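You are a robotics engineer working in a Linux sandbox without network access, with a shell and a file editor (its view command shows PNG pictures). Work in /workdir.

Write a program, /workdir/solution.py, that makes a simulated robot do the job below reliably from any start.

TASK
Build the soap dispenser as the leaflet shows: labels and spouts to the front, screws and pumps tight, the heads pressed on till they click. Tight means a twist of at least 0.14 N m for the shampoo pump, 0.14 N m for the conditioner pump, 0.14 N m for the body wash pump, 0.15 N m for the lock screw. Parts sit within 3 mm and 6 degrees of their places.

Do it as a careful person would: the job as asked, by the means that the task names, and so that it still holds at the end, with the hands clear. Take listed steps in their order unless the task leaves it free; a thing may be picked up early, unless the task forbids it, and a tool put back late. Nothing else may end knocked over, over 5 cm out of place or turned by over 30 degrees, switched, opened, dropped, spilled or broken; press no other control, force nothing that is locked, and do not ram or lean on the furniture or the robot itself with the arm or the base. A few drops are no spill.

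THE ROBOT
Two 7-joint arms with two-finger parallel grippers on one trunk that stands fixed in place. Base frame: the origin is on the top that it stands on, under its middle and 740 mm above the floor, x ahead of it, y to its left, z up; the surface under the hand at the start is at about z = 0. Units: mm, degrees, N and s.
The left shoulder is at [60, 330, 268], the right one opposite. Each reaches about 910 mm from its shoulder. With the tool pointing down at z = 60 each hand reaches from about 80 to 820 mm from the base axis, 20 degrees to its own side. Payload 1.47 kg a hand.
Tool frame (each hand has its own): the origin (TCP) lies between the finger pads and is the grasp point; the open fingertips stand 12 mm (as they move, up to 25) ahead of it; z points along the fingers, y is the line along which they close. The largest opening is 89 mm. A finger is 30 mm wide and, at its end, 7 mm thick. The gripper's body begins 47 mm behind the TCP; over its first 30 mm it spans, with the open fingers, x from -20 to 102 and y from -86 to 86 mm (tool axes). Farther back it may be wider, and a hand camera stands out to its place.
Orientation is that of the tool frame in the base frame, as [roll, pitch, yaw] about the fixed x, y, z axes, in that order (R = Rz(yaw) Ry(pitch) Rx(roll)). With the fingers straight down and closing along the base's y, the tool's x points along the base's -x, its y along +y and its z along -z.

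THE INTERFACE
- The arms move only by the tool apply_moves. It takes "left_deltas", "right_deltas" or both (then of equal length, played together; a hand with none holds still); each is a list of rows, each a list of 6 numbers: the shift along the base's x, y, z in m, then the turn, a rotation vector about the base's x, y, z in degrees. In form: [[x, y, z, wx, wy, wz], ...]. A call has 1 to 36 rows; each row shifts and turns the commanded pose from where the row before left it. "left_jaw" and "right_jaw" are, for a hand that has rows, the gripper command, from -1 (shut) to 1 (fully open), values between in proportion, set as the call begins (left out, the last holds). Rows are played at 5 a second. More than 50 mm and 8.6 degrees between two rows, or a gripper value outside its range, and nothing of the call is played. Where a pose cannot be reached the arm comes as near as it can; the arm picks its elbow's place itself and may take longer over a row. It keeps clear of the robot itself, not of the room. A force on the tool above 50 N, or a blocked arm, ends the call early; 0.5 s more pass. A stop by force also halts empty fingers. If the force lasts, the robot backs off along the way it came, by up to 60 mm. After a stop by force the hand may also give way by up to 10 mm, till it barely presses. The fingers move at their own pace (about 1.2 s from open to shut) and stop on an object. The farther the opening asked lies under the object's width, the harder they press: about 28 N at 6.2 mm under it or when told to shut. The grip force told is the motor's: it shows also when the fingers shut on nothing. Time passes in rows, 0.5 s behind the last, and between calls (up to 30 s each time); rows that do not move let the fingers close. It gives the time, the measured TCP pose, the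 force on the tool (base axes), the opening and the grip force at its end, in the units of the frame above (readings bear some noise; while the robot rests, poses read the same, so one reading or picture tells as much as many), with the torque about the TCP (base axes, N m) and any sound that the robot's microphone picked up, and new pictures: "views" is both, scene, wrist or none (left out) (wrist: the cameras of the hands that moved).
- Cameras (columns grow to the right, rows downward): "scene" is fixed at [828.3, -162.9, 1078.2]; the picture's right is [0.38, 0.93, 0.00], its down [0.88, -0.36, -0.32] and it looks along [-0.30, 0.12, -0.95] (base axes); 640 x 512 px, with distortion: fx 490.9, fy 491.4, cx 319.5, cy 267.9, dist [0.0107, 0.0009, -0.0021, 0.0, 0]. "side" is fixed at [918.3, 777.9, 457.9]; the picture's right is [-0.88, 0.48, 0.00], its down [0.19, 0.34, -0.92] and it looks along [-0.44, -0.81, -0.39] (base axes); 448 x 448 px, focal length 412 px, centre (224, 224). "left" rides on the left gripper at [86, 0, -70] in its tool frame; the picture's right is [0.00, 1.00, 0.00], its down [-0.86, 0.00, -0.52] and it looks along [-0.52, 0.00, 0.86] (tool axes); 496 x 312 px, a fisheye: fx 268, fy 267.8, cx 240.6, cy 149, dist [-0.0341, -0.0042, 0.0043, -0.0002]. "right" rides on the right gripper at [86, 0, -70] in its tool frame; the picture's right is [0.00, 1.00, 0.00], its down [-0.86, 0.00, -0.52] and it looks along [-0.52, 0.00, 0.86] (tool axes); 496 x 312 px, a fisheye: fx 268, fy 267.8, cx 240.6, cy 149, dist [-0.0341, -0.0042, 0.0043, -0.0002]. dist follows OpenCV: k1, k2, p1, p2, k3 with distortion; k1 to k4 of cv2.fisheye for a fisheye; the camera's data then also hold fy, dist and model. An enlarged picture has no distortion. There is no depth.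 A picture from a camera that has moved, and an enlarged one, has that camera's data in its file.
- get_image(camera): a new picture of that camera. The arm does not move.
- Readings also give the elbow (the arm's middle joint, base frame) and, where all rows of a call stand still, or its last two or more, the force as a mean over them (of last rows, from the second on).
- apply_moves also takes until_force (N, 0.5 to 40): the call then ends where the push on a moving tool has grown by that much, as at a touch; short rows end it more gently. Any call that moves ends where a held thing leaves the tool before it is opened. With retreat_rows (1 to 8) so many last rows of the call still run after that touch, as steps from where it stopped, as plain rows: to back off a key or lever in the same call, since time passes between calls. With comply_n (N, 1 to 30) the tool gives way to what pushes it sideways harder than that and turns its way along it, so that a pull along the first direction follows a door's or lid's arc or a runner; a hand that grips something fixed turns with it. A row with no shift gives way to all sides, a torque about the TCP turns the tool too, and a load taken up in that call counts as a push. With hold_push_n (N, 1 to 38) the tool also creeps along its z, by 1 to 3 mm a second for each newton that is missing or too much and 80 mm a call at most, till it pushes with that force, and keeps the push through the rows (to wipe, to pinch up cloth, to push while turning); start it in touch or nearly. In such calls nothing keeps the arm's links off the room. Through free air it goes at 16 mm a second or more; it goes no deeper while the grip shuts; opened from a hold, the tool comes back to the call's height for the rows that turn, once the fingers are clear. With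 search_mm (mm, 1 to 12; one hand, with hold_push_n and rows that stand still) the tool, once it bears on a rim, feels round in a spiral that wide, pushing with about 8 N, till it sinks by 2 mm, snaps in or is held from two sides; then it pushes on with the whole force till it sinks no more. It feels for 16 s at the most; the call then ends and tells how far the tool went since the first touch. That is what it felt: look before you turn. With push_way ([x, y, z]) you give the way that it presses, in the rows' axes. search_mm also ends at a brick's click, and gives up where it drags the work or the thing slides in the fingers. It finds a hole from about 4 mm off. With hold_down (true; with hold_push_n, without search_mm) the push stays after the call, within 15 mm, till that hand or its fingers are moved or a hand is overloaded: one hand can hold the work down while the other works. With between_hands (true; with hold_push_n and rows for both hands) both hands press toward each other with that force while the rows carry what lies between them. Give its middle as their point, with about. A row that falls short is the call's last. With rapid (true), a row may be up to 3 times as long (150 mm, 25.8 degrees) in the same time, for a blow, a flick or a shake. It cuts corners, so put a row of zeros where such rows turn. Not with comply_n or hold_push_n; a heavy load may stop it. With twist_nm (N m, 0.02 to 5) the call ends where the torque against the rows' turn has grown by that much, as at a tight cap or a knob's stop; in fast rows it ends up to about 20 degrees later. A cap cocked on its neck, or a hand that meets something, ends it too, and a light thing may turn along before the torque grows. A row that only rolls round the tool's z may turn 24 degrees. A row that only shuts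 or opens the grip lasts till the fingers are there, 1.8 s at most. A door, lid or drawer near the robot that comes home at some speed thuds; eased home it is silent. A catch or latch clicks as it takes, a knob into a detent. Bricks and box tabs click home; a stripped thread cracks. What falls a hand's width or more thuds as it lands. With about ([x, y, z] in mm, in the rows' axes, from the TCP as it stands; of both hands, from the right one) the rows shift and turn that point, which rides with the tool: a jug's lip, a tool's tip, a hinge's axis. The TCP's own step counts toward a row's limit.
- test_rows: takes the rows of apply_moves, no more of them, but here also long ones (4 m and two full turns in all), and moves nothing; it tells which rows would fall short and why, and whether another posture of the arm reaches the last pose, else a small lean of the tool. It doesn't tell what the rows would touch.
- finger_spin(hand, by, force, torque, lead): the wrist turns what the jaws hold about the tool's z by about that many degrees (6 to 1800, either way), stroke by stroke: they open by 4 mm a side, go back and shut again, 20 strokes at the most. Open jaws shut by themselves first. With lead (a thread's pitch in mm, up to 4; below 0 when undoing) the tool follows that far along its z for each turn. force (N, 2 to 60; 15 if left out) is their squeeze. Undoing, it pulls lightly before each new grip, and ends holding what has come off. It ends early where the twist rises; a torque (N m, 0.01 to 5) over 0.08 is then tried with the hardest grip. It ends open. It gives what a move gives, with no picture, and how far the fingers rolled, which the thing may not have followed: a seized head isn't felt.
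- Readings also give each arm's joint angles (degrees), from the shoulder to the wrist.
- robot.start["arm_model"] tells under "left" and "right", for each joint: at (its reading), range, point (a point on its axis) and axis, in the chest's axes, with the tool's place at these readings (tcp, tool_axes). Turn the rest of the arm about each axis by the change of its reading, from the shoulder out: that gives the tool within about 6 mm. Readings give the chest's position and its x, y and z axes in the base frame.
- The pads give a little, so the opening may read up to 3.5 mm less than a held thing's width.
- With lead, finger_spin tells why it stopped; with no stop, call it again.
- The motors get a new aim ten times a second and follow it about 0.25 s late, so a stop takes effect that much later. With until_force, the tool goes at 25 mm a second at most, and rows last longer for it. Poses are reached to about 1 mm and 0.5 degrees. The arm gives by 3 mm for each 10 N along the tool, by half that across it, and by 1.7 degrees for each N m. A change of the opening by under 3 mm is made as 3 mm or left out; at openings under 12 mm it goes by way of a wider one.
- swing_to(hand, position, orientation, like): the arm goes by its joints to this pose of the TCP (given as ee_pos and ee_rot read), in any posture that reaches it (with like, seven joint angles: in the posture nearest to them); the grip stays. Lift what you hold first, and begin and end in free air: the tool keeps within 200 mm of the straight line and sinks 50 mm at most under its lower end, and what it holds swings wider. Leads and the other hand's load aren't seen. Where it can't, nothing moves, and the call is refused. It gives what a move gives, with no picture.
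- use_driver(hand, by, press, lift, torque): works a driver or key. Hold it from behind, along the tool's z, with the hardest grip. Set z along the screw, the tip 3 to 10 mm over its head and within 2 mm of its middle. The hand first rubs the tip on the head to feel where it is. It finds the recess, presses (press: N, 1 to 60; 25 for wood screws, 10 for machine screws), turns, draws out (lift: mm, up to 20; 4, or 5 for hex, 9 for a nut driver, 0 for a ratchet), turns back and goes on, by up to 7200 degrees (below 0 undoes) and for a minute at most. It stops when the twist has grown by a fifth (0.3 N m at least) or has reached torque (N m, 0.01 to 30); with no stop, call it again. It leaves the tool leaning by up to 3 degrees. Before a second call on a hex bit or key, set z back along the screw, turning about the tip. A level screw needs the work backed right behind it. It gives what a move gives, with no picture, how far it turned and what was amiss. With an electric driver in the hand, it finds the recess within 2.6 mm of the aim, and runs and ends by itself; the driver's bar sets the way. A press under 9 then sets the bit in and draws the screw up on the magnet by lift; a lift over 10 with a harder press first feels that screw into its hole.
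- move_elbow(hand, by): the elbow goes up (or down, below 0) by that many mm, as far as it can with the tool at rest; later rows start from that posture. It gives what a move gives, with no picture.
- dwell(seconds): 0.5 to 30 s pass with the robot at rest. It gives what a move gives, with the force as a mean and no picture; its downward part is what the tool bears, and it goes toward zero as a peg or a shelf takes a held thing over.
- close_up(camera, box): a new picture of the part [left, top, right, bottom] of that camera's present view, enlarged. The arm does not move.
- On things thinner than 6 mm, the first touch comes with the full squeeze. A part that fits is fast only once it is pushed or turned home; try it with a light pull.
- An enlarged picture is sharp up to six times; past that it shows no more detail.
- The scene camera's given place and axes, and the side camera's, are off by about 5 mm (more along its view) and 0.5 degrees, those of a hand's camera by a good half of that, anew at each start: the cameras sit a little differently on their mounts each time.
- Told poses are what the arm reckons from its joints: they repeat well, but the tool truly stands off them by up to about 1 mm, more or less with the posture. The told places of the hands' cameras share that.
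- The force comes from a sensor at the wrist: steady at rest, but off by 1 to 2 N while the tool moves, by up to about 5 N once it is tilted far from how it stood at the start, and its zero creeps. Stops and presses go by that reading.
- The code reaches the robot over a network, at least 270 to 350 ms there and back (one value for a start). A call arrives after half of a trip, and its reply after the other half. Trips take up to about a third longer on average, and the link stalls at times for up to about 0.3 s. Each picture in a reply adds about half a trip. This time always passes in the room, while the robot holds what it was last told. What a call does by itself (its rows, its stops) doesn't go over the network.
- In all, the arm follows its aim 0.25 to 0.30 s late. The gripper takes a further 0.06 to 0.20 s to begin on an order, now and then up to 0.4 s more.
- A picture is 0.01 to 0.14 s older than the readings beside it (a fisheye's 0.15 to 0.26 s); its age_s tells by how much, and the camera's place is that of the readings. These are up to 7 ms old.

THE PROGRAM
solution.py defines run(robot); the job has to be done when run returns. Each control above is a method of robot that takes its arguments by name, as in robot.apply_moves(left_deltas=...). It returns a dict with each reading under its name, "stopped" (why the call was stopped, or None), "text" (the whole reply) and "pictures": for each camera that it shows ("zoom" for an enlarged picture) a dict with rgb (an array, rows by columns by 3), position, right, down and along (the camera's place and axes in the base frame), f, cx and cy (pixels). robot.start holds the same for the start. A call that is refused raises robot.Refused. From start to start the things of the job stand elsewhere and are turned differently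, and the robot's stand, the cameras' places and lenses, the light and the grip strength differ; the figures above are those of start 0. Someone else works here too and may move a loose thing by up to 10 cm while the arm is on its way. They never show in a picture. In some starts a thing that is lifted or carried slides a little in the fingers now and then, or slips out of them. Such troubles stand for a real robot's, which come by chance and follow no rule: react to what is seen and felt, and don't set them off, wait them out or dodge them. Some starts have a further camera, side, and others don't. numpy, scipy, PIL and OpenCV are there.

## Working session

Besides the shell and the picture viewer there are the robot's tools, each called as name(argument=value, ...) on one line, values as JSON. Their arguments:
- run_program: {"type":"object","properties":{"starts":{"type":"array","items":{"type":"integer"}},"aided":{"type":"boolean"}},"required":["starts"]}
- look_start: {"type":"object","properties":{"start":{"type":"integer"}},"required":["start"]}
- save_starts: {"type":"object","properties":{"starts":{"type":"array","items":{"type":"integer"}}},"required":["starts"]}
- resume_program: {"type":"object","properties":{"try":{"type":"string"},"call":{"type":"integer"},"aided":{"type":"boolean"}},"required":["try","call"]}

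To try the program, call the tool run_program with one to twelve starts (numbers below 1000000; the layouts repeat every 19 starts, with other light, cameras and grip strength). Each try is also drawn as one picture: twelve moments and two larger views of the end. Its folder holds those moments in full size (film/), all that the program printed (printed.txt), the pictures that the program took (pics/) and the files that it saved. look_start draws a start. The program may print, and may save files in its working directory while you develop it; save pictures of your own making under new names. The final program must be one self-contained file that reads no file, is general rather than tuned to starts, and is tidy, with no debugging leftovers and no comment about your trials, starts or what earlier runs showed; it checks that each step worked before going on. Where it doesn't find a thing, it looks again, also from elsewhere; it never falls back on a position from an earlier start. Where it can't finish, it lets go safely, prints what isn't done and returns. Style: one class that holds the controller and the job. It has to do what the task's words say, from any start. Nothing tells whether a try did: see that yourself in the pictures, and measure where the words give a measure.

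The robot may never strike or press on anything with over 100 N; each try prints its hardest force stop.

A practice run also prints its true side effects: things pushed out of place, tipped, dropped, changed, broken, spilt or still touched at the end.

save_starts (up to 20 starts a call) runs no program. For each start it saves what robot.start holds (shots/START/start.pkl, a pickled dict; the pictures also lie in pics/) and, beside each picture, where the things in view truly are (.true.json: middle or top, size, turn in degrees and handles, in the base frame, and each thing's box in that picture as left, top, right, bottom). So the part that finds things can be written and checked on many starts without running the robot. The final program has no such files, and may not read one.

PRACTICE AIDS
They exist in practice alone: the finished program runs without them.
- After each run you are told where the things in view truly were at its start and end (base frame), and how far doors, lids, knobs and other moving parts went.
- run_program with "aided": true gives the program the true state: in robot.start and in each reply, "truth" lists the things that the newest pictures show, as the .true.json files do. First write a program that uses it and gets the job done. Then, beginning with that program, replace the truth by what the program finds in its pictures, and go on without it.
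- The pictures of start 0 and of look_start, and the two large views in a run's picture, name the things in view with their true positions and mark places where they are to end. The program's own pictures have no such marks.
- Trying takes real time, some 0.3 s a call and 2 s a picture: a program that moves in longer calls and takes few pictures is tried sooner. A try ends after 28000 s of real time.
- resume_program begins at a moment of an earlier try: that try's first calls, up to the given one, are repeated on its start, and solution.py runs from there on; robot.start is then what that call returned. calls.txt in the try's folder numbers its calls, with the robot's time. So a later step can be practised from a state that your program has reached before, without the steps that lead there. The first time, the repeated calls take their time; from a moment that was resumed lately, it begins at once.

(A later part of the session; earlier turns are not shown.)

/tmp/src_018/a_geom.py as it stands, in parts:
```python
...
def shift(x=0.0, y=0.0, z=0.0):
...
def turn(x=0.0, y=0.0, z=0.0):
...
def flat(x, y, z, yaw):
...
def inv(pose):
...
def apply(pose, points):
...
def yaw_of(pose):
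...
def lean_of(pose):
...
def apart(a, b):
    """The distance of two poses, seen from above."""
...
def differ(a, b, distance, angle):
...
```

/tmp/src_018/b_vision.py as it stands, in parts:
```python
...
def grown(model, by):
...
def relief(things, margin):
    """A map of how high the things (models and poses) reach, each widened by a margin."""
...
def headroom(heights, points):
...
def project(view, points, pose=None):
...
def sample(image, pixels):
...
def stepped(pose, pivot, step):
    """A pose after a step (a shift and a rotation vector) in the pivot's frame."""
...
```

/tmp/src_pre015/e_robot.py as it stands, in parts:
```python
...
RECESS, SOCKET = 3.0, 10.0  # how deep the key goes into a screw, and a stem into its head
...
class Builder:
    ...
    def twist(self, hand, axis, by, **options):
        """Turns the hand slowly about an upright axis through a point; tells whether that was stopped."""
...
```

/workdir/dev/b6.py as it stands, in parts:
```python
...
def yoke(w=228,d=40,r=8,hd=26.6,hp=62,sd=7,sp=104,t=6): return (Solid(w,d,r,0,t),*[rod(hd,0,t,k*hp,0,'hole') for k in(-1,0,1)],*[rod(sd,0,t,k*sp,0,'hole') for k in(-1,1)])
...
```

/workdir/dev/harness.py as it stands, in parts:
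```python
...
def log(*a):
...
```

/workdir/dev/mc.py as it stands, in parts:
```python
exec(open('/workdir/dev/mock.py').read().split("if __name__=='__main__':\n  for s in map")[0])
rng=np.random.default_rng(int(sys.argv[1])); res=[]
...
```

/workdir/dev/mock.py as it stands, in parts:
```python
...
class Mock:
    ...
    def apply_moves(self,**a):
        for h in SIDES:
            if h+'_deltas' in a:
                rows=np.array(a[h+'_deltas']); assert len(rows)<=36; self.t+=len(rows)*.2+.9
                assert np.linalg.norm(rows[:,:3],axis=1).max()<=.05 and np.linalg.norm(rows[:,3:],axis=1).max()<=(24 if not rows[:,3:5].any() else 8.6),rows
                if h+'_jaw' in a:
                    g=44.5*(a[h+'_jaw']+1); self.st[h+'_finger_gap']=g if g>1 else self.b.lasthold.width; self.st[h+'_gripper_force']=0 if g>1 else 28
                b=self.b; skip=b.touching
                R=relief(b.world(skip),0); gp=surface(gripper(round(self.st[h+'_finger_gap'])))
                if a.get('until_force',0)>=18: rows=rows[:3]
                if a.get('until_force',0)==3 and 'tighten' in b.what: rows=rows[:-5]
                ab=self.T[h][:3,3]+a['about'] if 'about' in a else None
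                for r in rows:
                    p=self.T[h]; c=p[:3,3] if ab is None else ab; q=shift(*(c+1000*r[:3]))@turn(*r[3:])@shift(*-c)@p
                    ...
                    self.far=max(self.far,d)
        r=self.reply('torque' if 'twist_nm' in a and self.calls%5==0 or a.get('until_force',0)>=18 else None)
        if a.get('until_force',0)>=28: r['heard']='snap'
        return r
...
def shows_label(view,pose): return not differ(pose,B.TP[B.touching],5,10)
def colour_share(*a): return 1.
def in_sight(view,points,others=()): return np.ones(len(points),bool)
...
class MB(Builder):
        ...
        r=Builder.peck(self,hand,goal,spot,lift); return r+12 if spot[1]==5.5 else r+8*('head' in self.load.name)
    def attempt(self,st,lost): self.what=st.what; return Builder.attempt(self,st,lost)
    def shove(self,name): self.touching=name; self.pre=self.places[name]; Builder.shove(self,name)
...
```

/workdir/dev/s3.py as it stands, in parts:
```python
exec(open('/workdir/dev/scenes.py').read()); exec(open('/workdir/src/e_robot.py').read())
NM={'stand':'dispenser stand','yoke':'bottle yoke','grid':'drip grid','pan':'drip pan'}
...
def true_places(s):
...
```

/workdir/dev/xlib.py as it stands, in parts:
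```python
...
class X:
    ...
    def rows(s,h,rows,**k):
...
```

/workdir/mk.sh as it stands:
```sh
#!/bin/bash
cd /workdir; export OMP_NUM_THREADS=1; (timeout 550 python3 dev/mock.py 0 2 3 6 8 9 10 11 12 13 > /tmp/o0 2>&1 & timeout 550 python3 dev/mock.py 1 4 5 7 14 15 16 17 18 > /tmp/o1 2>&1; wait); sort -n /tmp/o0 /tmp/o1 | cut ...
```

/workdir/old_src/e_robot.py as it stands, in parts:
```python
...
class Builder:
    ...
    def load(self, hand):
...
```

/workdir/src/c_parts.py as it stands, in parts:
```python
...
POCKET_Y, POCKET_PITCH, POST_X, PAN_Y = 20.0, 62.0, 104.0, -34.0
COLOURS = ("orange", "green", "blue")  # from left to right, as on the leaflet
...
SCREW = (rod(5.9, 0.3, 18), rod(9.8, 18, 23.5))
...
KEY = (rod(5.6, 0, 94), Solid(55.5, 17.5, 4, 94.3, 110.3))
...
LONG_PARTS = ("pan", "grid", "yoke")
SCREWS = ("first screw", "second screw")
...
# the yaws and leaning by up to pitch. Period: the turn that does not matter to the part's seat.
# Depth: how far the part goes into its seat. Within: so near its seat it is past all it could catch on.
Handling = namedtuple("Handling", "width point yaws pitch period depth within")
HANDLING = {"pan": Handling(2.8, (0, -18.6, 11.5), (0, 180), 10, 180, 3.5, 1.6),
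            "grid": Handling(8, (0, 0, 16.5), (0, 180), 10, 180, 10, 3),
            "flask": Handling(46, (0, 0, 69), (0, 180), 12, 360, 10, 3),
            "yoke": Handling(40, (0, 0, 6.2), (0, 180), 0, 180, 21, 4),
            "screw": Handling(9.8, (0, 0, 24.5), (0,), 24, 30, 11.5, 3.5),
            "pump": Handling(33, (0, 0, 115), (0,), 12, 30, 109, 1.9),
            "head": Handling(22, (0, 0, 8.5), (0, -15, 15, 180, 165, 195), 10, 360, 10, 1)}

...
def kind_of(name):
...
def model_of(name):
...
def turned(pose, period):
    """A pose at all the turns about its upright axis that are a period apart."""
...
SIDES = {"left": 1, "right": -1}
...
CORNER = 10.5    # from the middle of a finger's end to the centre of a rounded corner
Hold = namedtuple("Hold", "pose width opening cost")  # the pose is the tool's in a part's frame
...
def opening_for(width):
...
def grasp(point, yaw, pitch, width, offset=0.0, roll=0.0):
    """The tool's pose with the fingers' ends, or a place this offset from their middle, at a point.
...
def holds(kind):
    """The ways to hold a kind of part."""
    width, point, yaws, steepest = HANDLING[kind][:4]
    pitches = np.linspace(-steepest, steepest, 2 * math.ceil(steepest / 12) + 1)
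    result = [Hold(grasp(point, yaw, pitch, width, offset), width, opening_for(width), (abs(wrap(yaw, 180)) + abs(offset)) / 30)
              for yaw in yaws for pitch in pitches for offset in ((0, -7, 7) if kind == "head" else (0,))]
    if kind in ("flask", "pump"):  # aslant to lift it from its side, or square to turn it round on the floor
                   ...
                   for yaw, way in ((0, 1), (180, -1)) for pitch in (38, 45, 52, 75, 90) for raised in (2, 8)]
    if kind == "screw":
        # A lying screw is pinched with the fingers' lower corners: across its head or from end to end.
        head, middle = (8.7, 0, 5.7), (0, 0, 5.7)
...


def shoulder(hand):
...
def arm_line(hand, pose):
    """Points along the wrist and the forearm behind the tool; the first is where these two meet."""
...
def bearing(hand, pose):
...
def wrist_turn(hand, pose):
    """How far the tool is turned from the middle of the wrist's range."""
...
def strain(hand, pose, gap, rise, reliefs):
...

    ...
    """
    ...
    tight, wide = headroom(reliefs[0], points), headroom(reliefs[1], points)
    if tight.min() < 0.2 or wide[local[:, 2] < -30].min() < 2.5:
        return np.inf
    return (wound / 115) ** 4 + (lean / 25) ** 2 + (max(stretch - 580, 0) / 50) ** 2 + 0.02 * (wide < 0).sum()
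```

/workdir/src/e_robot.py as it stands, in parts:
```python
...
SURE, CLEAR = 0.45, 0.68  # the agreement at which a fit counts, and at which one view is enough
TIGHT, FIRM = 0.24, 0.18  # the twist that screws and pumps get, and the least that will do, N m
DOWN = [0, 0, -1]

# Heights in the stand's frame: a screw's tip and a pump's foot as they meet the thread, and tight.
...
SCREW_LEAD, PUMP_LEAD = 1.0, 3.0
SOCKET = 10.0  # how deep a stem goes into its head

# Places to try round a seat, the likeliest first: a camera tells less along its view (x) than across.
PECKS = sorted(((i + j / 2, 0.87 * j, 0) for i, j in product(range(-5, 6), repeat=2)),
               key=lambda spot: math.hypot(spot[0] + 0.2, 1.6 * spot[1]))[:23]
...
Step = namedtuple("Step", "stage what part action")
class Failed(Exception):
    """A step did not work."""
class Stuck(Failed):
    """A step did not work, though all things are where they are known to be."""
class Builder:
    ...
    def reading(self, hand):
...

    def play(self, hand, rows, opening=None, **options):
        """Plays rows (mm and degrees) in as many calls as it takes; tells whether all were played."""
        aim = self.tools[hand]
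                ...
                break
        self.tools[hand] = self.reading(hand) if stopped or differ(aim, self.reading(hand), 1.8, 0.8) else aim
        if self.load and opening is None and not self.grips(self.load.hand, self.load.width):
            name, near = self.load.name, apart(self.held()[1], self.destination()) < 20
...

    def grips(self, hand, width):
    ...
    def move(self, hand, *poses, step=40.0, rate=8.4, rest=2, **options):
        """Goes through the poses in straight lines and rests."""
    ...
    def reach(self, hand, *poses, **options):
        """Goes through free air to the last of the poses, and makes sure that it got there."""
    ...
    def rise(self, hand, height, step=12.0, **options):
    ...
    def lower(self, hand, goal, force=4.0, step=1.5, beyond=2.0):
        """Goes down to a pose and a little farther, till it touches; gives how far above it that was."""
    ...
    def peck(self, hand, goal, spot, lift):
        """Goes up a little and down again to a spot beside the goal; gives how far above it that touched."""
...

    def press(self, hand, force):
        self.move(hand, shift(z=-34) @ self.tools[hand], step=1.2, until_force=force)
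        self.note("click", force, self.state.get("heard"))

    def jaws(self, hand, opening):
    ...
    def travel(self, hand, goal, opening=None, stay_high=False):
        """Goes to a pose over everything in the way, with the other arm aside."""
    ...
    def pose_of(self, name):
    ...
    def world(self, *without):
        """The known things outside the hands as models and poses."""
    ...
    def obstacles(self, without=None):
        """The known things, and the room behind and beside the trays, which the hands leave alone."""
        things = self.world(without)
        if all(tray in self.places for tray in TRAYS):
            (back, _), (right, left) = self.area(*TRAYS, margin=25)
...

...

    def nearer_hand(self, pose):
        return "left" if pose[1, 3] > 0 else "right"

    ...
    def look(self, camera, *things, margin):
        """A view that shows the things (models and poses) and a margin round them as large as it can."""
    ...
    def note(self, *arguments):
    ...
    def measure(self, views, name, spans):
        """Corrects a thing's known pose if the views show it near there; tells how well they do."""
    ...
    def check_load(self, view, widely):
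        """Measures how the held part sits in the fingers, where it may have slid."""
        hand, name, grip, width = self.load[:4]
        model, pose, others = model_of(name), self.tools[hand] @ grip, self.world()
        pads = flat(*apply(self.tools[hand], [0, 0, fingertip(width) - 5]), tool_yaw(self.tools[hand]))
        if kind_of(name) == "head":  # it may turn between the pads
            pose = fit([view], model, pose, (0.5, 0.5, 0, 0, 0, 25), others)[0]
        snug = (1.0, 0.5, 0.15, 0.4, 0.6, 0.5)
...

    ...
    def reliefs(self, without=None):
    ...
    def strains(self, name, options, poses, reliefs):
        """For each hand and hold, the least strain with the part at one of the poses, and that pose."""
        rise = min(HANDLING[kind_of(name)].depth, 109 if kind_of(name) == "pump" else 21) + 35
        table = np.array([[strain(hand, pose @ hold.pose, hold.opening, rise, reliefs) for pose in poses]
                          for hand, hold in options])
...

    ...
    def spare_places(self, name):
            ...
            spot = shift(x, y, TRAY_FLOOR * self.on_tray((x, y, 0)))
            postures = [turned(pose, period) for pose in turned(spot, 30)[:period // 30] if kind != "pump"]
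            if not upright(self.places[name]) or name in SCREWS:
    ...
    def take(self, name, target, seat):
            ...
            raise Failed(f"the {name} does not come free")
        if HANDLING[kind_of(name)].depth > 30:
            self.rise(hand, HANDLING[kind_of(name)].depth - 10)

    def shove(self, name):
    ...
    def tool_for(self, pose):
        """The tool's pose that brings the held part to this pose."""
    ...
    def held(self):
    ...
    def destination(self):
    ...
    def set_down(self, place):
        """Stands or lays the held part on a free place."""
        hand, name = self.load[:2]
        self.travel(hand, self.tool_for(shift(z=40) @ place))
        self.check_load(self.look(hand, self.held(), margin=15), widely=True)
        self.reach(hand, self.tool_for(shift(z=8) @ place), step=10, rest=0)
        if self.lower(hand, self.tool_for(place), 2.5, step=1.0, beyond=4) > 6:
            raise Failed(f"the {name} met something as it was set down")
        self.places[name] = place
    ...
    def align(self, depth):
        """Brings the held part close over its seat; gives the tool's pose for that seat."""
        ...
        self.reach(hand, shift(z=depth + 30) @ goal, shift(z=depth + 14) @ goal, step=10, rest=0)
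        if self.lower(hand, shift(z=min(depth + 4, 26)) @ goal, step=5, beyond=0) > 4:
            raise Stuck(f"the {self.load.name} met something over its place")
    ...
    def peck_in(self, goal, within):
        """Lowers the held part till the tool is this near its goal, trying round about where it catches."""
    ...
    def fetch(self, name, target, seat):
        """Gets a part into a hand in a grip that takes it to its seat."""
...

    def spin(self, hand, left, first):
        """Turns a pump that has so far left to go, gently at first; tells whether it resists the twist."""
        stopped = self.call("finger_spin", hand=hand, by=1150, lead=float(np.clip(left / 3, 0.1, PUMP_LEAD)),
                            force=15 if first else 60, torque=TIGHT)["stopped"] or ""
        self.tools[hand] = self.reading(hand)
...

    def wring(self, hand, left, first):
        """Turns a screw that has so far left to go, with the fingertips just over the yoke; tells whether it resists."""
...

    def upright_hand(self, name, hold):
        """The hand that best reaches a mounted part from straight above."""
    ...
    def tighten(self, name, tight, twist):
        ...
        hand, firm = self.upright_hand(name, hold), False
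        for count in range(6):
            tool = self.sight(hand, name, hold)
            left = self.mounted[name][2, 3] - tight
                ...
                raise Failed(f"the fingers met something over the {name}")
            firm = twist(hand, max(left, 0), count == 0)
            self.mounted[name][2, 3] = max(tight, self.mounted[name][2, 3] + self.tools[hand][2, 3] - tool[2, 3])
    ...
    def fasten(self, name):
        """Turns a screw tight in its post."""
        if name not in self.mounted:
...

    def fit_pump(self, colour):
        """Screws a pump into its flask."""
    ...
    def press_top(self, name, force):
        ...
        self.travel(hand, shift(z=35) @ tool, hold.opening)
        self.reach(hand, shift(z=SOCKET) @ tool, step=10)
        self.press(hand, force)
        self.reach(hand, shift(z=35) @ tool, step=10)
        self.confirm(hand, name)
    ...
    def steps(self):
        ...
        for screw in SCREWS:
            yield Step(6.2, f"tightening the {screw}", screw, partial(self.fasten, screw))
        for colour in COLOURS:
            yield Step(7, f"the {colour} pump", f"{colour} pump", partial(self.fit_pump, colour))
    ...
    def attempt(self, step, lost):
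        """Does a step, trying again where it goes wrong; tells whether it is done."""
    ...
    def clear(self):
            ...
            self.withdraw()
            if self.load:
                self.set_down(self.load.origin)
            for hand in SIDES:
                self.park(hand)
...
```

View /tmp/m.jpg

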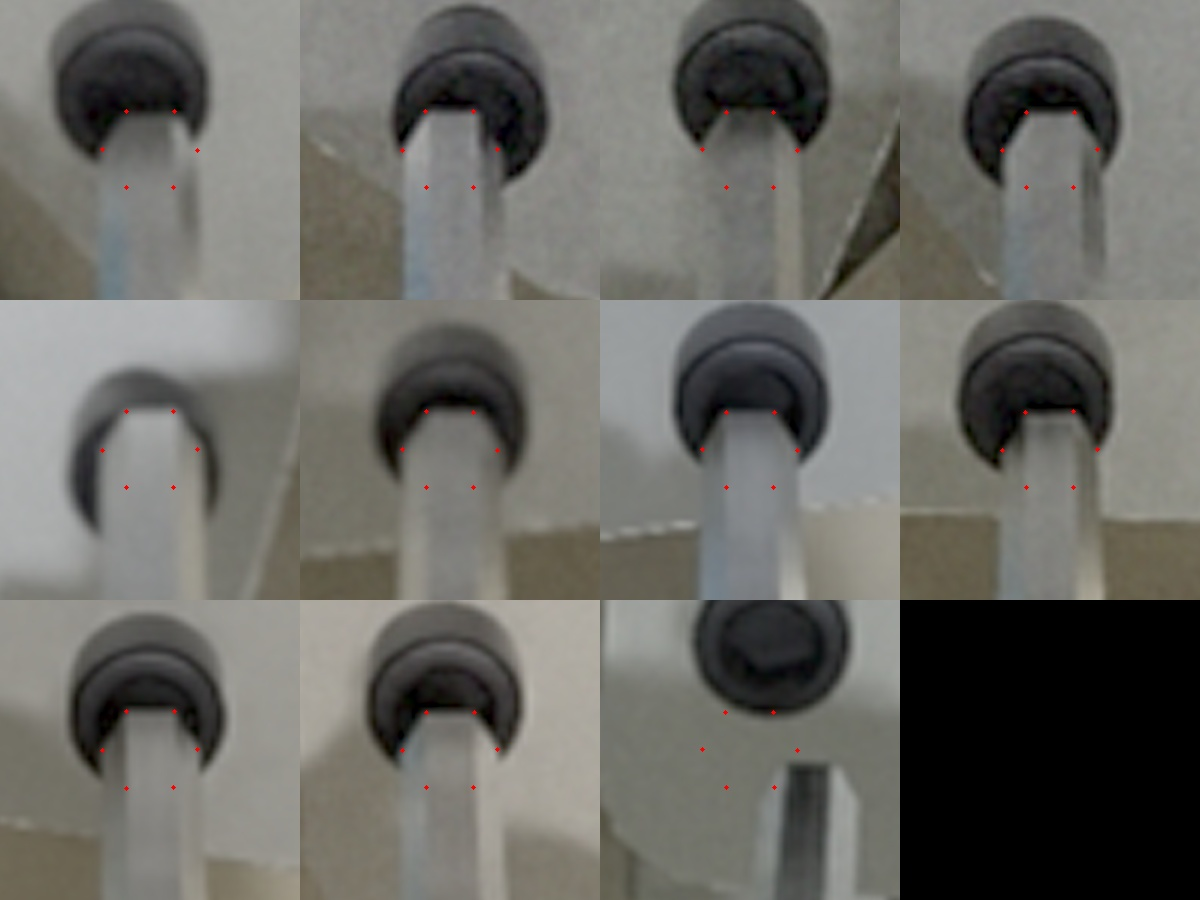

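```bash
cd /workdir; cp -r src /tmp/src_c11; sed -n 95,149p src/d_search.py; python3 - <<'E'
import re
def sub(path,old,new,n=1):
    s=open(path).read(); assert s.count(old)>=1,(path,old); assert n!=1 or s.count(old)==1,('multi',old); open(path,'w').write(s.replace(old,new))
P='src/c_parts.py'; R='src/e_robot.py'
sub(P,'''            "head": Handling(22, (0, 0, 8.5), (0, -15, 15, 180, 165, 195), 10, 360, 10, 1)}''','''            "head": Handling(22, (0, 0, 8.5), (0, -15, 15, 180, 165, 195), 10, 360, 10, 1),
            "key": Handling(17.5, (0, 0, 97), (0,), 24, 180, 40, 2)}''')
sub(P,'''# Depth: how far the part goes into its seat. Within: so near its seat it is past all it could catch on.''','''# Depth: how far the part goes into its seat. Within: so near its seat it is past all it could
# catch on; for a head, so far under the height at which it stands on the rim of its socket.''')
sub(P,'''    pitches = np.linspace(''','''    if kind == "key":  # leaning, the hand reaches farther; it grips so near the handle's end that it sees the tip
        return [Hold(grasp(np.add(point, (0.75 * pitch, 0, 0)), 0, pitch, width), width, opening_for(width), 0)
                for pitch in np.linspace(0, steepest, 4)]
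    pitches = np.linspace(''')
sub(P,'''    if kind == "screw":
        # A lying''','''    if kind == "head":  # with the fingers' lower corners, to fetch it from beside something tall
        result += [Hold(grasp(point, yaw, way * pitch, width, -way * CORNER), width, opening_for(width), 1)
                   for yaw in yaws for way in (-1, 1) for pitch in (28, 45)]
    if kind == "screw":
        # A lying''')
sub(P,'''    if tight.min() < 0.2 or wide[''','''    if tight.min() < 0.2 or wide.min() < -30 or wide[''')

sub(R,'''TIGHT, FIRM = 0.24, 0.18  # the twist that screws and pumps get, and the least that will do, N m
''','''TIGHT, FIRM = 0.24, 0.18  # the twist that screws and pumps get, and the least that will do, N m
DRIFT = 0.3               # how far the tool swerves outward for each mm that the arm gives under a push
''')
sub(R,'''SOCKET = 10.0  # how deep a stem goes into its head
''','''SOCKET, RECESS = 10.0, 4.0  # how deep a stem goes into its head, and the key into a screw
SWING = 76.0  # a stroke of the key: a sixth of a turn to drop in, and the rest to turn the screw
''')
sub(R,'''    def play(self, hand, rows, opening=None, **options):
        """Plays rows (mm and degrees) in as many calls as it takes; tells whether all were played."""''','''    def play(self, hand, rows, opening=None, pressing=False, **options):
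        """Plays rows (mm and degrees) in as many calls as it takes; tells whether all were played.

        While the tool is pressing on something, its aim lies beyond where it stands.
        """''')
sub(R,'''        self.tools[hand] = self.reading(hand) if stopped or differ(aim, self.reading(hand), 1.8, 0.8) else aim
''','''        astray = stopped or not pressing and differ(aim, self.reading(hand), 1.8, 0.8)
        self.tools[hand] = self.reading(hand) if astray else aim
''')
sub(R,'''    def press(self, hand, force):
        self.move(hand, shift(z=-34) @ self.tools[hand], step=1.2, until_force=force)
        self.note("click", force, self.state.get("heard"))
''','''    def force(self, hand):
        return np.array(self.state[f"{hand}_wrist_force"])

    def sinking(self, hand, depth):
        """The shift of the aim that pushes the tool straight down, though the arm gives."""
        return apply(turn(z=bearing(hand, self.tools[hand])), (-DRIFT * depth, 0, -depth))

    def press(self, hand, force):
        """Presses straight down from a touch, till there is a click or with this force, and lets up."""
        self.play(hand, np.zeros((3, 6)))
        start, idle = self.tools[hand], self.force(hand)
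        for _ in range(14):
            gone, push = (self.reading(hand) - start)[:3, 3], self.force(hand) - idle
            self.note("pressing", gone, push, self.clicked)
            if self.clicked or push[2] > force or gone[2] < -SOCKET - 3:
                break
            aside = (0.1 * push - 0.6 * gone) * [1, 1, 0]
            self.move(hand, shift(*aside + self.sinking(hand, 3)) @ self.tools[hand], step=1.1, pressing=True)
        self.move(hand, shift(z=gone[2]) @ start, step=3)
''')
sub(R,'''        things = self.world(without)
        if all(''','''        things = [(grown(model, 3) if model is KEY else model, pose) for model, pose in self.world(without)]
        if all(''')
sub(R,'''        hand, name, grip, width = self.load[:4]
        model, pose, others = model_of(name), self.tools[hand] @ grip, self.world()
''','''        hand, name, grip, width = self.load[:4]
        if name == "key":  # its handle hides nearly all of it
            return
        model, pose, others = model_of(name), self.tools[hand] @ grip, self.world()
''')
sub(R,'''for pose in turned(spot, 30)[:period // 30] if kind != "pump"]''','''for pose in turned(spot, 30)[:period // 30] if kind not in ("pump", "key")]''')
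sub(R,'''        """Stands or lays the held part on a free place."""
        hand, name = self.load[:2]
        self.travel(hand, self.tool_for(shift(z=40) @ place))
        self.check_load(self.look(hand, self.held(), margin=15), widely=True)
        self.reach(hand, self.tool_for(shift(z=8) @ place), step=10, rest=0)
        if self.lower(hand, self.tool_for(place), 2.5, step=1.0, beyond=4) > 6:
            raise Failed''','''        """Stands or lays the held part on a free place, or puts it back into its holder."""
        hand, name = self.load[:2]
        depth = max(0, -headroom(relief(self.world(), 0), place[None, :3, 3])[0])
        self.travel(hand, self.tool_for(shift(z=depth + 40) @ place))
        self.check_load(self.look(hand, self.held(), margin=15), widely=True)
        self.reach(hand, self.tool_for(shift(z=depth + 8) @ place), step=10, rest=0)
        if not self.peck_in(self.tool_for(shift(z=-2) @ place), max(6, depth / 2) + 2):
            raise Failed''')
sub(R,'''shift(z=min(depth + 4, 26)) @ goal''','''shift(z=min(depth + 4, 26)) @ goal''')
sub(R,'''    def spin(self, hand, left, first):
        """Turns a pump that has so far left to go, gently at first; tells whether it resists the twist."""''','''    def spin(self, hand, left):
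        """Turns a pump that has so far left to go, gently at first; tells whether it resists the twist."""''')
sub(R,'force=15 if first else 60','force=15 if left > PUMP_LEAD else 60')
s=open(R).read(); a=s.index('    def wring('); b=s.index('    def upright_hand(')
s=s[:a]+'''    def wring(self, hand, left):
        """Runs a screw down that has so far left to go, with the fingertips just over the yoke."""
        width, stroke, stops = HANDLING["screw"].width, SCREW_LEAD * 220 / 360, 0
        self.lower(hand, shift(z=-left) @ self.tools[hand], 3, step=1.0, beyond=4)
        self.rise(hand, 0.8)
        for count in range(round(left / stroke) + 3):
            self.jaws(hand, width + 5.5)
            back = int(np.clip(round((110 - wrist_turn(hand, self.tools[hand])) / 20), 1, 11))
            self.play(hand, [(0, 0, stroke / 11, 0, 0, 20)] * back)
            self.jaws(hand, 0)
            if not self.grips(hand, width):
                raise Failed("the fingers did not close on the screw")
            stops = 0 if self.play(hand, [(0, 0, -stroke / 11, 0, 0, -20)] * 11, twist_nm=FIRM) else stops + 1
            if stops == 2:
                break
        return True

'''+s[b:]
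open(R,'w').write(s)
sub(R,'''        for count in range(6):
            tool = self.sight''','''        for _ in range(6):
            tool = self.sight''')
sub(R,'twist(hand, max(left, 0), count == 0)','twist(hand, max(left, 0))')
sub(R,'''        """Turns a screw tight in its post."""''','''        """Runs a screw down in its post."""''')
sub(R,'''    def fit_pump(self, colour):''','''    def aim_key(self):
        """Measures the key's tip against its screw's dark head; gives the tool's pose with the tip in the recess."""
        hand, screw, guesses = self.load.hand, self.load.target, [0, 6, -6]
        self.align(RECESS)
        for _ in range(5):
            self.reach(hand, self.tool_for(self.destination() @ shift(guesses[0], 0, RECESS + 3)), step=3)
            view = self.look(hand, (SCREW[1:], self.pose_of(screw)), margin=14)
            key = self.held()[1]
            (x, y), contrast = bright_tip(view, key)
            self.note("tip", view, key, x, y, contrast)
            if contrast < 0.5:
                guesses = guesses[1:] or [0]
                continue
            lever, guesses = HANDLING["key"].point[2], [0]
            key = stepped(key, key @ shift(z=lever), (0, 0, 0, *np.degrees([y / lever, -x / lever]), 0))
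            self.load = self.load._replace(grip=inv(self.tools[hand]) @ key)
            if self.measure([view], screw, (1.5, 1.5, 0, 0, 0, 0)) > SURE and apart(key, self.destination()) < 1.5:
                break
        return self.tool_for(self.destination())

    def turn_key(self, goal, spot):
        """Turns the key by a stroke under a light push, so that it drops in; tells whether the screw resists."""
        hand = self.load.hand
        self.peck(hand, goal, spot, 0)
        key = shift(*self.sinking(hand, RECESS)) @ self.held()[1]
        arc = [self.tool_for(key @ turn(z=-angle)) for angle in np.linspace(0, SWING, 20)]
        self.move(hand, arc[0], step=1.5, rest=1, pressing=True)
        return not self.move(hand, *arc[1:], pressing=True, twist_nm=TIGHT) and "torque" in self.state["stopped"]

    def lock(self, name):
        """Turns a screw tight with the key."""
        hand, screw = self.nearer_hand(self.places["pump tray"]), self.pose_of(name)
        seat = shift(z=SCREW[-1].high - RECESS) @ turn(z=bearing(hand, screw) + SWING / 2 - yaw_of(screw))
        self.fetch("key", name, seat)
        self.load = self.load._replace(target=name, place=seat)
        goal, spots = self.aim_key(), list(PECKS[:12])
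        for _ in range(24):
            firm = self.turn_key(goal, 0.7 * np.array(spots[0]))
            depth = goal[2, 3] + RECESS - self.reading(hand)[2, 3]
            self.note("stroke", spots[0], firm, round(depth, 1))
            self.move(hand, self.tool_for(self.held()[1] @ turn(z=6 * firm)), rest=0, pressing=True)
            self.rise(hand, goal[2, 3] + RECESS + 3 - self.tools[hand][2, 3], step=2.5)
            if firm and depth > 1:
                return
            if depth < HANDLING["key"].within and not (spots := spots[1:]):
                break
        raise Stuck(f"the key does not turn the {name} tight")

    def lock_screws(self):
        """Turns both screws tight with the key, the farther one first: a grip for that suits both."""
        base = shift(*shoulder(self.nearer_hand(self.places["pump tray"])))
        for name in sorted(SCREWS, key=lambda name: -apart(self.pose_of(name), base)):
            self.lock(name)

    def put_back(self):
        if self.load:
            self.set_down(self.load.origin)

    def fit_pump(self, colour):''')
sub(R,'''        self.reach(hand, shift(z=SOCKET) @ tool, step=10)
        self.press(hand, force)
''','''        self.reach(hand, shift(z=SOCKET + 4) @ tool, step=10)
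        self.lower(hand, tool, 3)
        self.press(hand, force)
''')
sub(R,'''            yield Step(6.2, f"tightening the {screw}", screw, partial(self.fasten, screw))
''','''            yield Step(6.2, f"running down the {screw}", screw, partial(self.fasten, screw))
        yield Step(6.3, "tightening the screws", "key", self.lock_screws)
        yield Step(6.4, "putting back the key", "key", self.put_back)
''')
sub(R,'''            if self.load:
                self.set_down(self.load.origin)
            for hand in SIDES:''','''            self.put_back()
            for hand in SIDES:''')
s=open('src/d_search.py').read().rstrip('\n')+'''


def bright_tip(view, key):
    """Where a key's tip stands out best against a dark ground: x and y in the key's frame, and the contrast.

    The camera looks down on the key from the side of its x.
    """
    angles = np.radians(np.arange(-90, 91, 15))
    arc = np.column_stack([np.cos(angles), np.sin(angles), 0 * angles])
    spots = np.array(list(product(np.arange(-9, 9.1, 0.2), np.arange(-4, 4.1, 0.2), [0])))
    light = np.log(view["image"].mean(2) + 14.0)

    def ring(radius, height):
        return sample(light, project(view, apply(key, spots[:, None] + radius * arc + [0, 0, height])))

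    contrasts = (np.min([ring(2.1, height) for height in (0, 3, 6)], 0) - ring(3.3, 0)).mean(1)
    return spots[contrasts.argmax(), :2], contrasts.max()
'''
open('src/d_search.py','w').write(s)
E
./build.sh; grep -n "bright_tip\|def use_driver" dev/mock.py; cat dev/s3.py | head -12; head -12 dev/vis.py
```

```text
    weights = weights - in_sight(view, points) * (outer & ~rim) / (outer & ~rim).sum()
    used = weights != 0
    return sample(dark, project(view, points[used] + shifts[:, None])) @ weights[used] if used.any() else np.zeros(len(shifts))


def fit_screw(views, spot, others):
    """The pose of a screw that stands or lies near a spot on the floor, and how well the views bear it out."""
    darks = [darkness(view, spot[:3, 3]) for view in views]

    def darkest(start, offsets):
        shifts = np.array([(x, y, 0.0) for x, y in product(offsets, repeat=2)])
        scores = np.mean([silhouette(view, dark, start, others, shifts) for view, dark in zip(views, darks)], 0)
        return shift(*shifts[scores.argmax()]) @ start, scores.max()

    def edges(start, span, spin):
        pivot = shift(*apply(start, [0, 0, 12]))
        return fit(views, SCREW, start, (span, span, 0, 0, 0, spin * (not upright(start))), others, 1.2, pivot)

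    starts = [spot] + [spot @ turn(z=yaw) @ LYING["screw"] for yaw in range(0, 360, 10)]
    rough = sorted((darkest(start, np.arange(-14, 14.1)) for start in starts), key=lambda each: -each[1])
    fits = [edges(pose, 3, 8) for pose, _ in rough[:8]] + [edges(start, 8.5, 15) for start in starts[::3]]
    return best_of((pose, np.cbrt(score ** 2 * darkest(pose, [0])[1])) for pose, score in fits)


def colour_share(views, part, pose, tint):
    """How much of a part's faces shows its colour."""
    shares = [np.zeros(1)]
    for view in views:
        eye = apply(inv(pose), view["pose"][:3, 3])
        solid = max(part.model, key=lambda s: s.width * s.depth * (s.high - s.low))
        rim, normals = outline(solid, 3.0)
        rings = [np.column_stack([rim - 2.5 * normals, np.full(len(rim), solid.high)]),
                 np.column_stack([rim, np.full(len(rim), solid.high - 5)])]
        points = np.vstack(rings)
        points = apply(pose, points[~hidden(part.model, points, eye)])
        points = points[in_sight(view, points)]
        if len(points):
            shares.append(likeness(sample(view["image"], project(view, points)), part.colour, tint))
    return float(np.concatenate(shares).mean())


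def shows_label(view, pose):
    """Whether the front of a flask at this pose is paler in its middle than near its ends."""
    middle, ends = (np.median(sample(view["image"], project(view, apply(pose, points))).mean(1))
                    for points in ([[x, -23, z] for x in range(-12, 13, 4) for z in heights]
                                   for heights in (range(34, 80, 4), (12, 16, 93, 97))))
    return middle > 1.3 * ends


def table_tint(views, stand):
    """The chroma of the table round the stand."""
    rim, normals = outline(STAND[0], 6.0)
    points = apply(stand, np.column_stack([rim + 14 * normals, np.zeros(len(rim))]))
    return np.median(np.vstack([chroma(sample(view["image"], project(view, points)))[in_sight(view, points)]
                                for view in views]), axis=0)
53:    def use_driver(self,**a): self.t+=30; return self.reply()
exec(open('/workdir/dev/scenes.py').read()); exec(open('/workdir/src/e_robot.py').read())
NM={'stand':'dispenser stand','yoke':'bottle yoke','grid':'drip grid','pan':'drip pan'}
for c,n in zip(COLOURS,('shampoo','conditioner','body wash')): NM.update({c+' flask':n+' flask',c+' pump':n+' pump',c+' head':n+' pump head'})
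def true_places(s):
    T=truth(s); A,B=tray_truth(s); P={'pump tray':A,'flask tray':B@shift(0,15),'key':A@shift(90,-108,4)}
    for k,n in NM.items():
        t=T[n]; p=flat(*t['centre'][:2],t['foot_top_z'][0],t['yaw'])
        if 'head' in k: p=p@turn(z=-90)@shift(-17.5)
        P[k]=p
    return P
if __name__=='__main__':
  D=scene_sets(sys.argv[1] if len(sys.argv)>1 else '01[12]_*')
import sys,pickle,glob,time; sys.path.insert(0,'/workdir')
from mont import mont
for f in sorted(glob.glob('/workdir/src/[a-d]_*.py')): exec(compile(open(f).read(),f,'exec'))
np.set_printoptions(suppress=True,precision=2,linewidth=160)
def draw(view,items,gain=1.3,scale=1,others=()):
    im=(255*(np.clip(view['rgb'][...,::-1],0,255)/255.)**(1/gain)).astype(np.uint8).copy()
    if scale!=1: im=cv2.resize(im,None,fx=scale,fy=scale,interpolation=cv2.INTER_CUBIC)
    for model,pose in items:
        pts,px,n=visible_edges(view,model,pose,spacing(model),others)
        if not len(pts): continue
        o,t=nearest_edges(view,px,n,max(.45/grain(view,apply(pose,pts.mean(0))),1))
        for p,k in zip(px,t): cv2.circle(im,tuple(int(v) for v in((p+.5)*scale-.5)*16),14,(0,255,0) if k>.5 else(0,0,255),-1,cv2.LINE_AA,4)
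```

```bash
cd /workdir; python3 - <<'E'
def sub(path,old,new):
    s=open(path).read(); assert s.count(old)==1,(path,old,s.count(old)); open(path,'w').write(s.replace(old,new))
sub('src/e_robot.py','self.rise(hand, 0.8)','self.rise(hand, 1.1)')
M='dev/mock.py'
sub(M,"def colour_share(*a)","def bright_tip(view,key): return (.2,.1),1.\ndef colour_share(*a)")
sub(M,"'torque' if 'twist_nm' in a and self.calls%5==0 or","'torque' if 'twist_nm' in a and (self.calls%3==0 or 'tighten' in b.what) or")
sub(M,"if a.get('until_force',0)==3 and 'tighten' in b.what: rows=rows[:-5]","if a.get('until_force',0)==3 and 'running' in b.what: rows=rows[:-5]\n                if a.get('until_force',0)==3 and 'tighten' in b.what and b.load: rows=rows[:-7]")
sub(M,"    def attempt(self,st,lost)","    def press(self,hand,force): Builder.press(self,hand,force); self.clicked=True\n    def attempt(self,st,lost)")
E
./mk.sh
```

```text
0 the first screw: there is no way to grip the first screw Not done: the first screw, running down the first screw, running down the second screw, ti t624 calls190 pics137 j7 140 ng the parts far564 low -0.5 yoke  fs:l24/inf+1.3 fs:l24/inf+1.3 fs:l24/inf+1.3 f
1 the first screw: there is no way to grip the first screw Not done: the first screw, running down the first screw, running down the second screw, ti t632 calls191 pics137 j7 154 ng the parts far609 low -0.5 yoke  fs:l24/inf+1.2 fs:l24/inf+1.2 fs:l24/inf+1.2 f
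2 the first screw: there is no way to grip the first screw Not done: the first screw, running down the first screw, running down the second screw, ti t727 calls223 pics147 j7 138 ng the parts far585 low -10.2 second screw  fs:l24/inf+1.1 fs:l24/inf+1.1 fs:l24/
3 the first screw: there is no way to grip the first screw Not done: the first screw, running down the first screw, running down the second screw, ti t704 calls217 pics145 j7 157 ng the parts far621 low -4.0 second screw  fs:l24/inf+1.0 fs:l24/inf+1.0 fs:l24/i
4 the first screw: there is no way to grip the first screw Not done: the first screw, running down the first screw, running down the second screw, ti t617 calls189 pics137 j7 155 ng the parts far564 low -0.5 yoke  fs:l24/inf+1.0 fs:l24/inf+1.0 fs:l24/inf+1.0 f
5 the first screw: there is no way to grip the first screw Not done: the first screw, running down the first screw, running down the second screw, ti t631 calls189 pics137 j7 153 ng the parts far585 low -0.5 yoke  fs:l24/inf+1.4 fs:l24/inf+1.4 fs:l24/inf+1.4 f
6 the first screw: there is no way to grip the first screw Not done: the first screw, running down the first screw, running down the second screw, ti t626 calls189 pics137 j7 143 ng the parts far610 low -0.5 yoke  fs:l24/inf+1.7 fs:l24/inf+1.7 fs:l24/inf+1.7 f
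7 the first screw: there is no way to grip the first screw Not done: the first screw, running down the first screw, running down the second screw, ti t640 calls191 pics137 j7 152 ng the parts far616 low -0.5 yoke  fs:l24/inf+1.4 fs:l24/inf+1.4 fs:l24/inf+1.4 f
8 t1416 calls476 pics127 j7 142 ng the parts far592 low -5.7 blue head  ss:l0/0.0+47.4*@[554. 348.]w24 ss:l45/3.3+22.7*@[548. 337.]w9.8
9 the first screw: there is no way to grip the first screw Not done: the first screw, running down the first screw, running down the second screw, ti t633 calls192 pics137 j7 158 ng the parts far608 low -0.5 yoke  fs:l24/inf+2.0 fs:l24/inf+2.0 fs:l24/inf+2.0 f
10 t1382 calls448 pics119 j7 148  first screw far633 low -7.7 blue head  ke:l24/1.2+2.3
11 the first screw: there is no way to grip the first screw Not done: the first screw, running down the first screw, running down the second screw, ti t627 calls190 pics137 j7 141 ng the parts far619 low -0.5 yoke  fs:l24/inf+1.4 fs:l24/inf+1.4 fs:l24/inf+1.4 
12 t1363 calls449 pics119 j7 144 second screw far598 low -5.7 blue head  
13 the first screw: there is no way to grip the first screw Not done: the first screw, running down the first screw, running down the second screw, ti t631 calls190 pics137 j7 142 ng the parts far620 low -0.5 yoke  fs:l24/inf+1.8 fs:l24/inf+1.8 fs:l24/inf+1.8 
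14 the second screw: there is no way to free the second screw Not done: the second screw, running down the first screw, running down the second screw, t t623 calls191 pics135 j7 139 ng the parts far507 low -0.5 yoke  SHOVEl0g28d14/20.5
15 the first screw: there is no way to grip the first screw Not done: the first screw, running down the first screw, running down the second screw, ti t728 calls220 pics145 j7 141 ng the parts far611 low -3.3 second screw  fs:l24/inf+3.2 fs:l24/inf+3.2 fs:l24/
16 the first screw: there is no way to grip the first screw Not done: the first screw, running down the first screw, running down the second screw, ti t639 calls192 pics137 j7 140 ng the parts far602 low -0.5 yoke  fs:l24/inf+1.2 fs:l24/inf+1.2 fs:l24/inf+1.2 
17 the first screw: there is no way to grip the first screw Not done: the first screw, running down the first screw, running down the second screw, ti t639 calls191 pics137 j7 152 ng the parts far611 low -0.5 yoke  fs:l24/inf+1.1 fs:l24/inf+1.1 fs:l24/inf+1.1 
18 the first screw: there is no way to grip the first screw Not done: the first screw, running down the first screw, running down the second screw, ti t761 calls228 pics149 j7 143 ng the parts far638 low -5.0 second screw  fs:l24/inf+2.0 fs:l24/inf+2.0 fs:l24/
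```

```bash
cd /workdir; python3 - <<'E'
def sub(path,old,new):
    s=open(path).read(); assert s.count(old)==1,(path,old,s.count(old)); open(path,'w').write(s.replace(old,new))
sub('src/c_parts.py','''((0, -7, 7) if kind == "head" else (0,))''','''((0, -7, 7) if kind in ("head", "screw") else (0,))''')
E
./mk.sh
```

```text
0 t1329 calls445 pics119 j7 140 ng the parts far594 low -5.7 blue head  
1 t1344 calls448 pics119 j7 154 ng the parts far609 low -5.7 blue head  
2 t1434 calls478 pics129 j7 138 ng the parts far585 low -10.2 second screw  SHOVEl15g28d44/1.5 ss:l12/0.2+48.0*@[535. 280.]w24 ss:l45/3.3+22.7*@[529. 290.]w9.8
3 t1415 calls474 pics127 j7 157 ng the parts far621 low -5.7 blue head  ss:l9/0.1+50.2*@[551. -40.]w9.8 ss:l45/3.5+23.0*@[519. -30.]w9.8
4 t1337 calls446 pics119 j7 155 ng the parts far564 low -5.7 blue head  
5 t1370 calls448 pics119 j7 153 ng the parts far597 low -7.7 blue head  
6 t1342 calls446 pics119 j7 143 ng the parts far611 low -5.7 blue head  
7 t1367 calls449 pics119 j7 152 ng the parts far628 low -7.7 blue head  
8 t1416 calls476 pics127 j7 142 ng the parts far592 low -5.7 blue head  ss:l0/0.0+47.4*@[554. 348.]w24 ss:l45/3.3+22.7*@[548. 337.]w9.8
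9 t1398 calls465 pics121 j7 158 ng the parts far612 low -5.7 blue head  gh:l28/1.3+22.7*@[431. 156.]w22
10 t1381 calls448 pics119 j7 148  first screw far633 low -7.7 blue head  ke:l24/1.2+2.3
11 t1346 calls447 pics119 j7 148  first screw far619 low -5.7 blue head  
12 t1361 calls449 pics119 j7 144 second screw far598 low -5.7 blue head  
13 t1350 calls447 pics119 j7 148  first screw far621 low -5.7 blue head  
14 the second screw: there is no way to free the second screw Not done: the second screw, running down the first screw, running down the second screw, t t623 calls191 pics135 j7 139 ng the parts far507 low -0.5 yoke  SHOVEl0g28d14/20.5
15 tightening the screws: there is no way to grip the key Not done: tightening the screws, putting back the key, the orange pump, the green pump, th t830 calls313 pics101 j7 149  first screw far626 low -3.3 second screw  ss:l0/0.2+48.7*@[567.  32.]w24 ss:r45/3
16 t1375 calls459 pics121 j7 140 ng the parts far602 low -6.5 green head  oh:l0/0.0+21.2*@[562. 375.]w22 gh:l10/0.2+3.8
17 t1390 calls460 pics121 j7 152 ng the parts far611 low -7.7 blue head  gh:l0/0.0+20.9*@[423. 197.]w22 bh:l10/0.2+3.7
18 t1492 calls489 pics131 j7 151  first screw far638 low -5.7 blue head  SHOVEl15g28d44/2.4 SHOVEl21g14d44/0.5 ss:l0/0.1+47.8*@[571.   2.]w9.8 ss:l45/3.6+23.0*@[501.  12.]w9.8
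```

```bash
cd /workdir; cat > /tmp/k4.py <<'E'
exec(open('/workdir/dev/s3.py').read().split("if __name__")[0])
for s in range(19):
    P=true_places(s); out=[]
    posts=sorted((P['stand']@shift(k*POST_X,POCKET_Y,122.5) for k in(-1,1)),key=lambda p:-apart(p,shift(*shoulder('left'))))
    p=posts[0]
    for pitch,off in((0,0),(8,6),(16,12),(24,18),(28,18),(32,18)):
        h=grasp((off,0,97),0,pitch,17.5); t=flat(*p[:3,3],bearing('left',p)+38)@h
        j=arm_line('left',t)[0]; out.append('%.0f/%.0f'%tuple(np.linalg.norm(j+[0,0,u]-shoulder('left')) for u in(0,56)))
    print(s,round(apart(p,shift(*shoulder('left')))),round(apart(posts[1],shift(*shoulder('left')))),out)
E
python3 /tmp/k4.py; cp -r src /tmp/src_new; for v in a b; do rm -rf /tmp/wv; done; sed -i 's/ or wide.min() < -30//' src/c_parts.py; OMP_NUM_THREADS=1 python3 dev/mock.py 14 9 | cut -c1-400; cp /tmp/src_new/c_parts.py src/; sed -i 's/grown(model, 3) if/grown(model, 0) if/' src/e_robot.py;  OMP_NUM_THREADS=1 python3 dev/mock.py 14 | cut -c1-400; cp /tmp/src_new/e_robot.py src/
```

```text
0 611 453 ['578/602', '552/575', '526/549', '501/523', '487/508', '473/494']
1 622 443 ['589/612', '562/585', '536/559', '511/533', '497/518', '484/504']
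2 586 480 ['555/579', '529/553', '503/527', '477/500', '463/485', '449/471']
3 537 382 ['511/537', '485/511', '458/485', '433/458', '419/443', '405/429']
4 549 441 ['521/547', '495/521', '469/494', '443/468', '429/453', '415/439']
5 633 487 ['599/621', '572/595', '546/569', '521/542', '507/528', '494/514']
6 658 486 ['622/644', '596/618', '570/591', '545/565', '531/551', '518/537']
7 644 559 ['609/631', '583/605', '557/579', '532/552', '518/538', '504/524']
8 609 401 ['576/600', '550/574', '524/547', '499/521', '485/506', '471/492']
9 688 481 ['650/671', '624/645', '598/618', '573/593', '559/578', '546/564']
10 738 588 ['697/717', '671/691', '645/664', '621/639', '607/624', '594/610']
11 634 427 ['599/622', '573/596', '547/569', '522/543', '508/528', '494/514']
12 673 465 ['636/658', '610/631', '584/605', '559/579', '545/564', '532/550']
13 671 466 ['634/655', '608/629', '582/603', '557/577', '543/562', '530/548']
14 534 476 ['508/534', '481/508', '455/482', '430/455', '415/440', '402/426']
15 743 538 ['702/721', '676/695', '650/669', '625/643', '612/629', '598/615']
16 606 554 ['574/597', '547/571', '521/544', '496/518', '482/504', '468/489']
17 581 557 ['551/575', '524/549', '498/523', '473/496', '459/481', '445/467']
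18 691 634 ['653/673', '626/647', '601/621', '576/595', '562/581', '549/567']
14 t1479 calls487 pics129 j7 139 ng the parts far529 low -5.7 blue head  SHOVEl30g28d44/4.9 ss:l0/0.0+49.6*@[ 317. -160.]w24 ss:r45/3.6+22.7*@[ 323. -170.]w9.8
9 t1397 calls465 pics121 j7 158 ng the parts far612 low -5.7 blue head  gh:l28/1.3+22.7*@[431. 156.]w22
14 t1479 calls487 pics129 j7 139 ng the parts far529 low -5.7 blue head  SHOVEl30g28d44/4.1 ss:l0/0.0+49.6*@[ 317. -160.]w24 ss:r45/3.6+22.7*@[ 323. -170.]w9.8
```

```bash
cd /workdir; python3 - <<'E'
def sub(path,old,new):
    s=open(path).read(); assert s.count(old)==1,(path,old,s.count(old)); open(path,'w').write(s.replace(old,new))
P='src/c_parts.py'; R='src/e_robot.py'
sub(P,' or wide.min() < -30','')
sub(P,'''    return (wound / 115) ** 4 + (lean / 25) ** 2 + (max(stretch - 580, 0) / 50) ** 2 + 0.02 * (wide < 0).sum()''','''    cramped = 0.02 * (wide < 0).sum() + 5 * (wide.min() < -30)
    return (wound / 115) ** 4 + (lean / 25) ** 2 + (max(stretch - 580, 0) / 50) ** 2 + cramped''')
sub(P,'(0,), 24, 180, 40, 2)','(0,), 24, 180, 4, 2)')
sub(R,'''        rise = min(HANDLING[kind_of(name)].depth, 109 if kind_of(name) == "pump" else 21) + 35
''','''        rise = HANDLING[kind_of(name)].depth + 35
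''')
sub(R,'''        if HANDLING[kind_of(name)].depth > 30:
            self.rise(hand, HANDLING[kind_of(name)].depth - 10)
''','''        if self.sunk(origin) > 30:
            self.rise(hand, self.sunk(origin) - 8)
''')
sub(R,'''        hand, name = self.load[:2]
        depth = max(0, -headroom(relief(self.world(), 0), place[None, :3, 3])[0])
''','''        hand, name, depth = self.load.hand, self.load.name, self.sunk(place)
''')
sub(R,'''    def nearer_hand(self, pose):''','''    def sunk(self, pose):
        """How deep a part at this pose stands in a holder."""
        return max(0, -headroom(relief(self.world(), 0), pose[None, :3, 3])[0])

    def nearer_hand(self, pose):''')
E
cat > /tmp/k5.py <<'E'
import sys; sys.argv=['x']; exec(open('/workdir/dev/mock.py').read().split("if __name__=='__main__':")[0])
for s in (9,16,17,0,7):
    r=Mock(s); b=MB(r); b.places=true_places(s); A=b.places['pump tray']
    for n in list(b.places):
        if 'flask' in n and 'tray' not in n or n in LONG_PARTS or n.endswith(' pump'): del b.places[n]
    for c in COLOURS:
        n=c+' head'; p=b.places[n]; R=b.reliefs(n); seat=b.places['stand']@shift((COLOURS.index(c)-1)*62,20,147.5)@turn(z=-90)
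        op=[(h,x) for h in SIDES for x in holds('head') if lean_of(x.pose)>155]
        t=b.strains(n,op,[p],R)[0]; g=b.strains(n,op,[seat],R)[0]
        q=inv(A)@p; print(s,c,q[:2,3].round(),round(yaw_of(q)),'take',round(t.min(),1),'seat',round(g.min(),1),'both',round((t+g).min(),1))
        del b.places[n]
E
OMP_NUM_THREADS=1 python3 /tmp/k5.py
```

```text
9 orange [36. 29.] -90 take 0.0 seat 0.0 both 0.7
9 green [-84.  30.] -90 take inf seat 0.0 both inf
9 blue [-46.  21.] -32 take 0.0 seat 0.0 both 0.3
16 orange [35. 30.] -90 take 0.0 seat 0.0 both inf
16 green [-85.  29.] -90 take 0.1 seat 0.0 both 3.3
16 blue [-42.  26.] -15 take 0.1 seat 0.0 both 1.2
17 orange [16.  9.] -33 take 0.0 seat 0.0 both 1.2
17 green [-85.  30.] -89 take 0.0 seat 0.0 both inf
17 blue [-24.  29.] -89 take 0.0 seat 0.0 both 3.3
0 orange [47. 20.] 2 take 0.2 seat 0.0 both 0.2
0 green [-85.  31.] -90 take 0.0 seat 0.0 both 0.0
0 blue [-25.  30.] -90 take 0.0 seat 0.0 both 0.0
7 orange [35. 31.] -90 take 0.0 seat 0.0 both 2.2
7 green [-85.  30.] -90 take 0.0 seat 0.0 both 0.8
7 blue [-35.  16.] -37 take 0.0 seat 0.0 both 0.8
```

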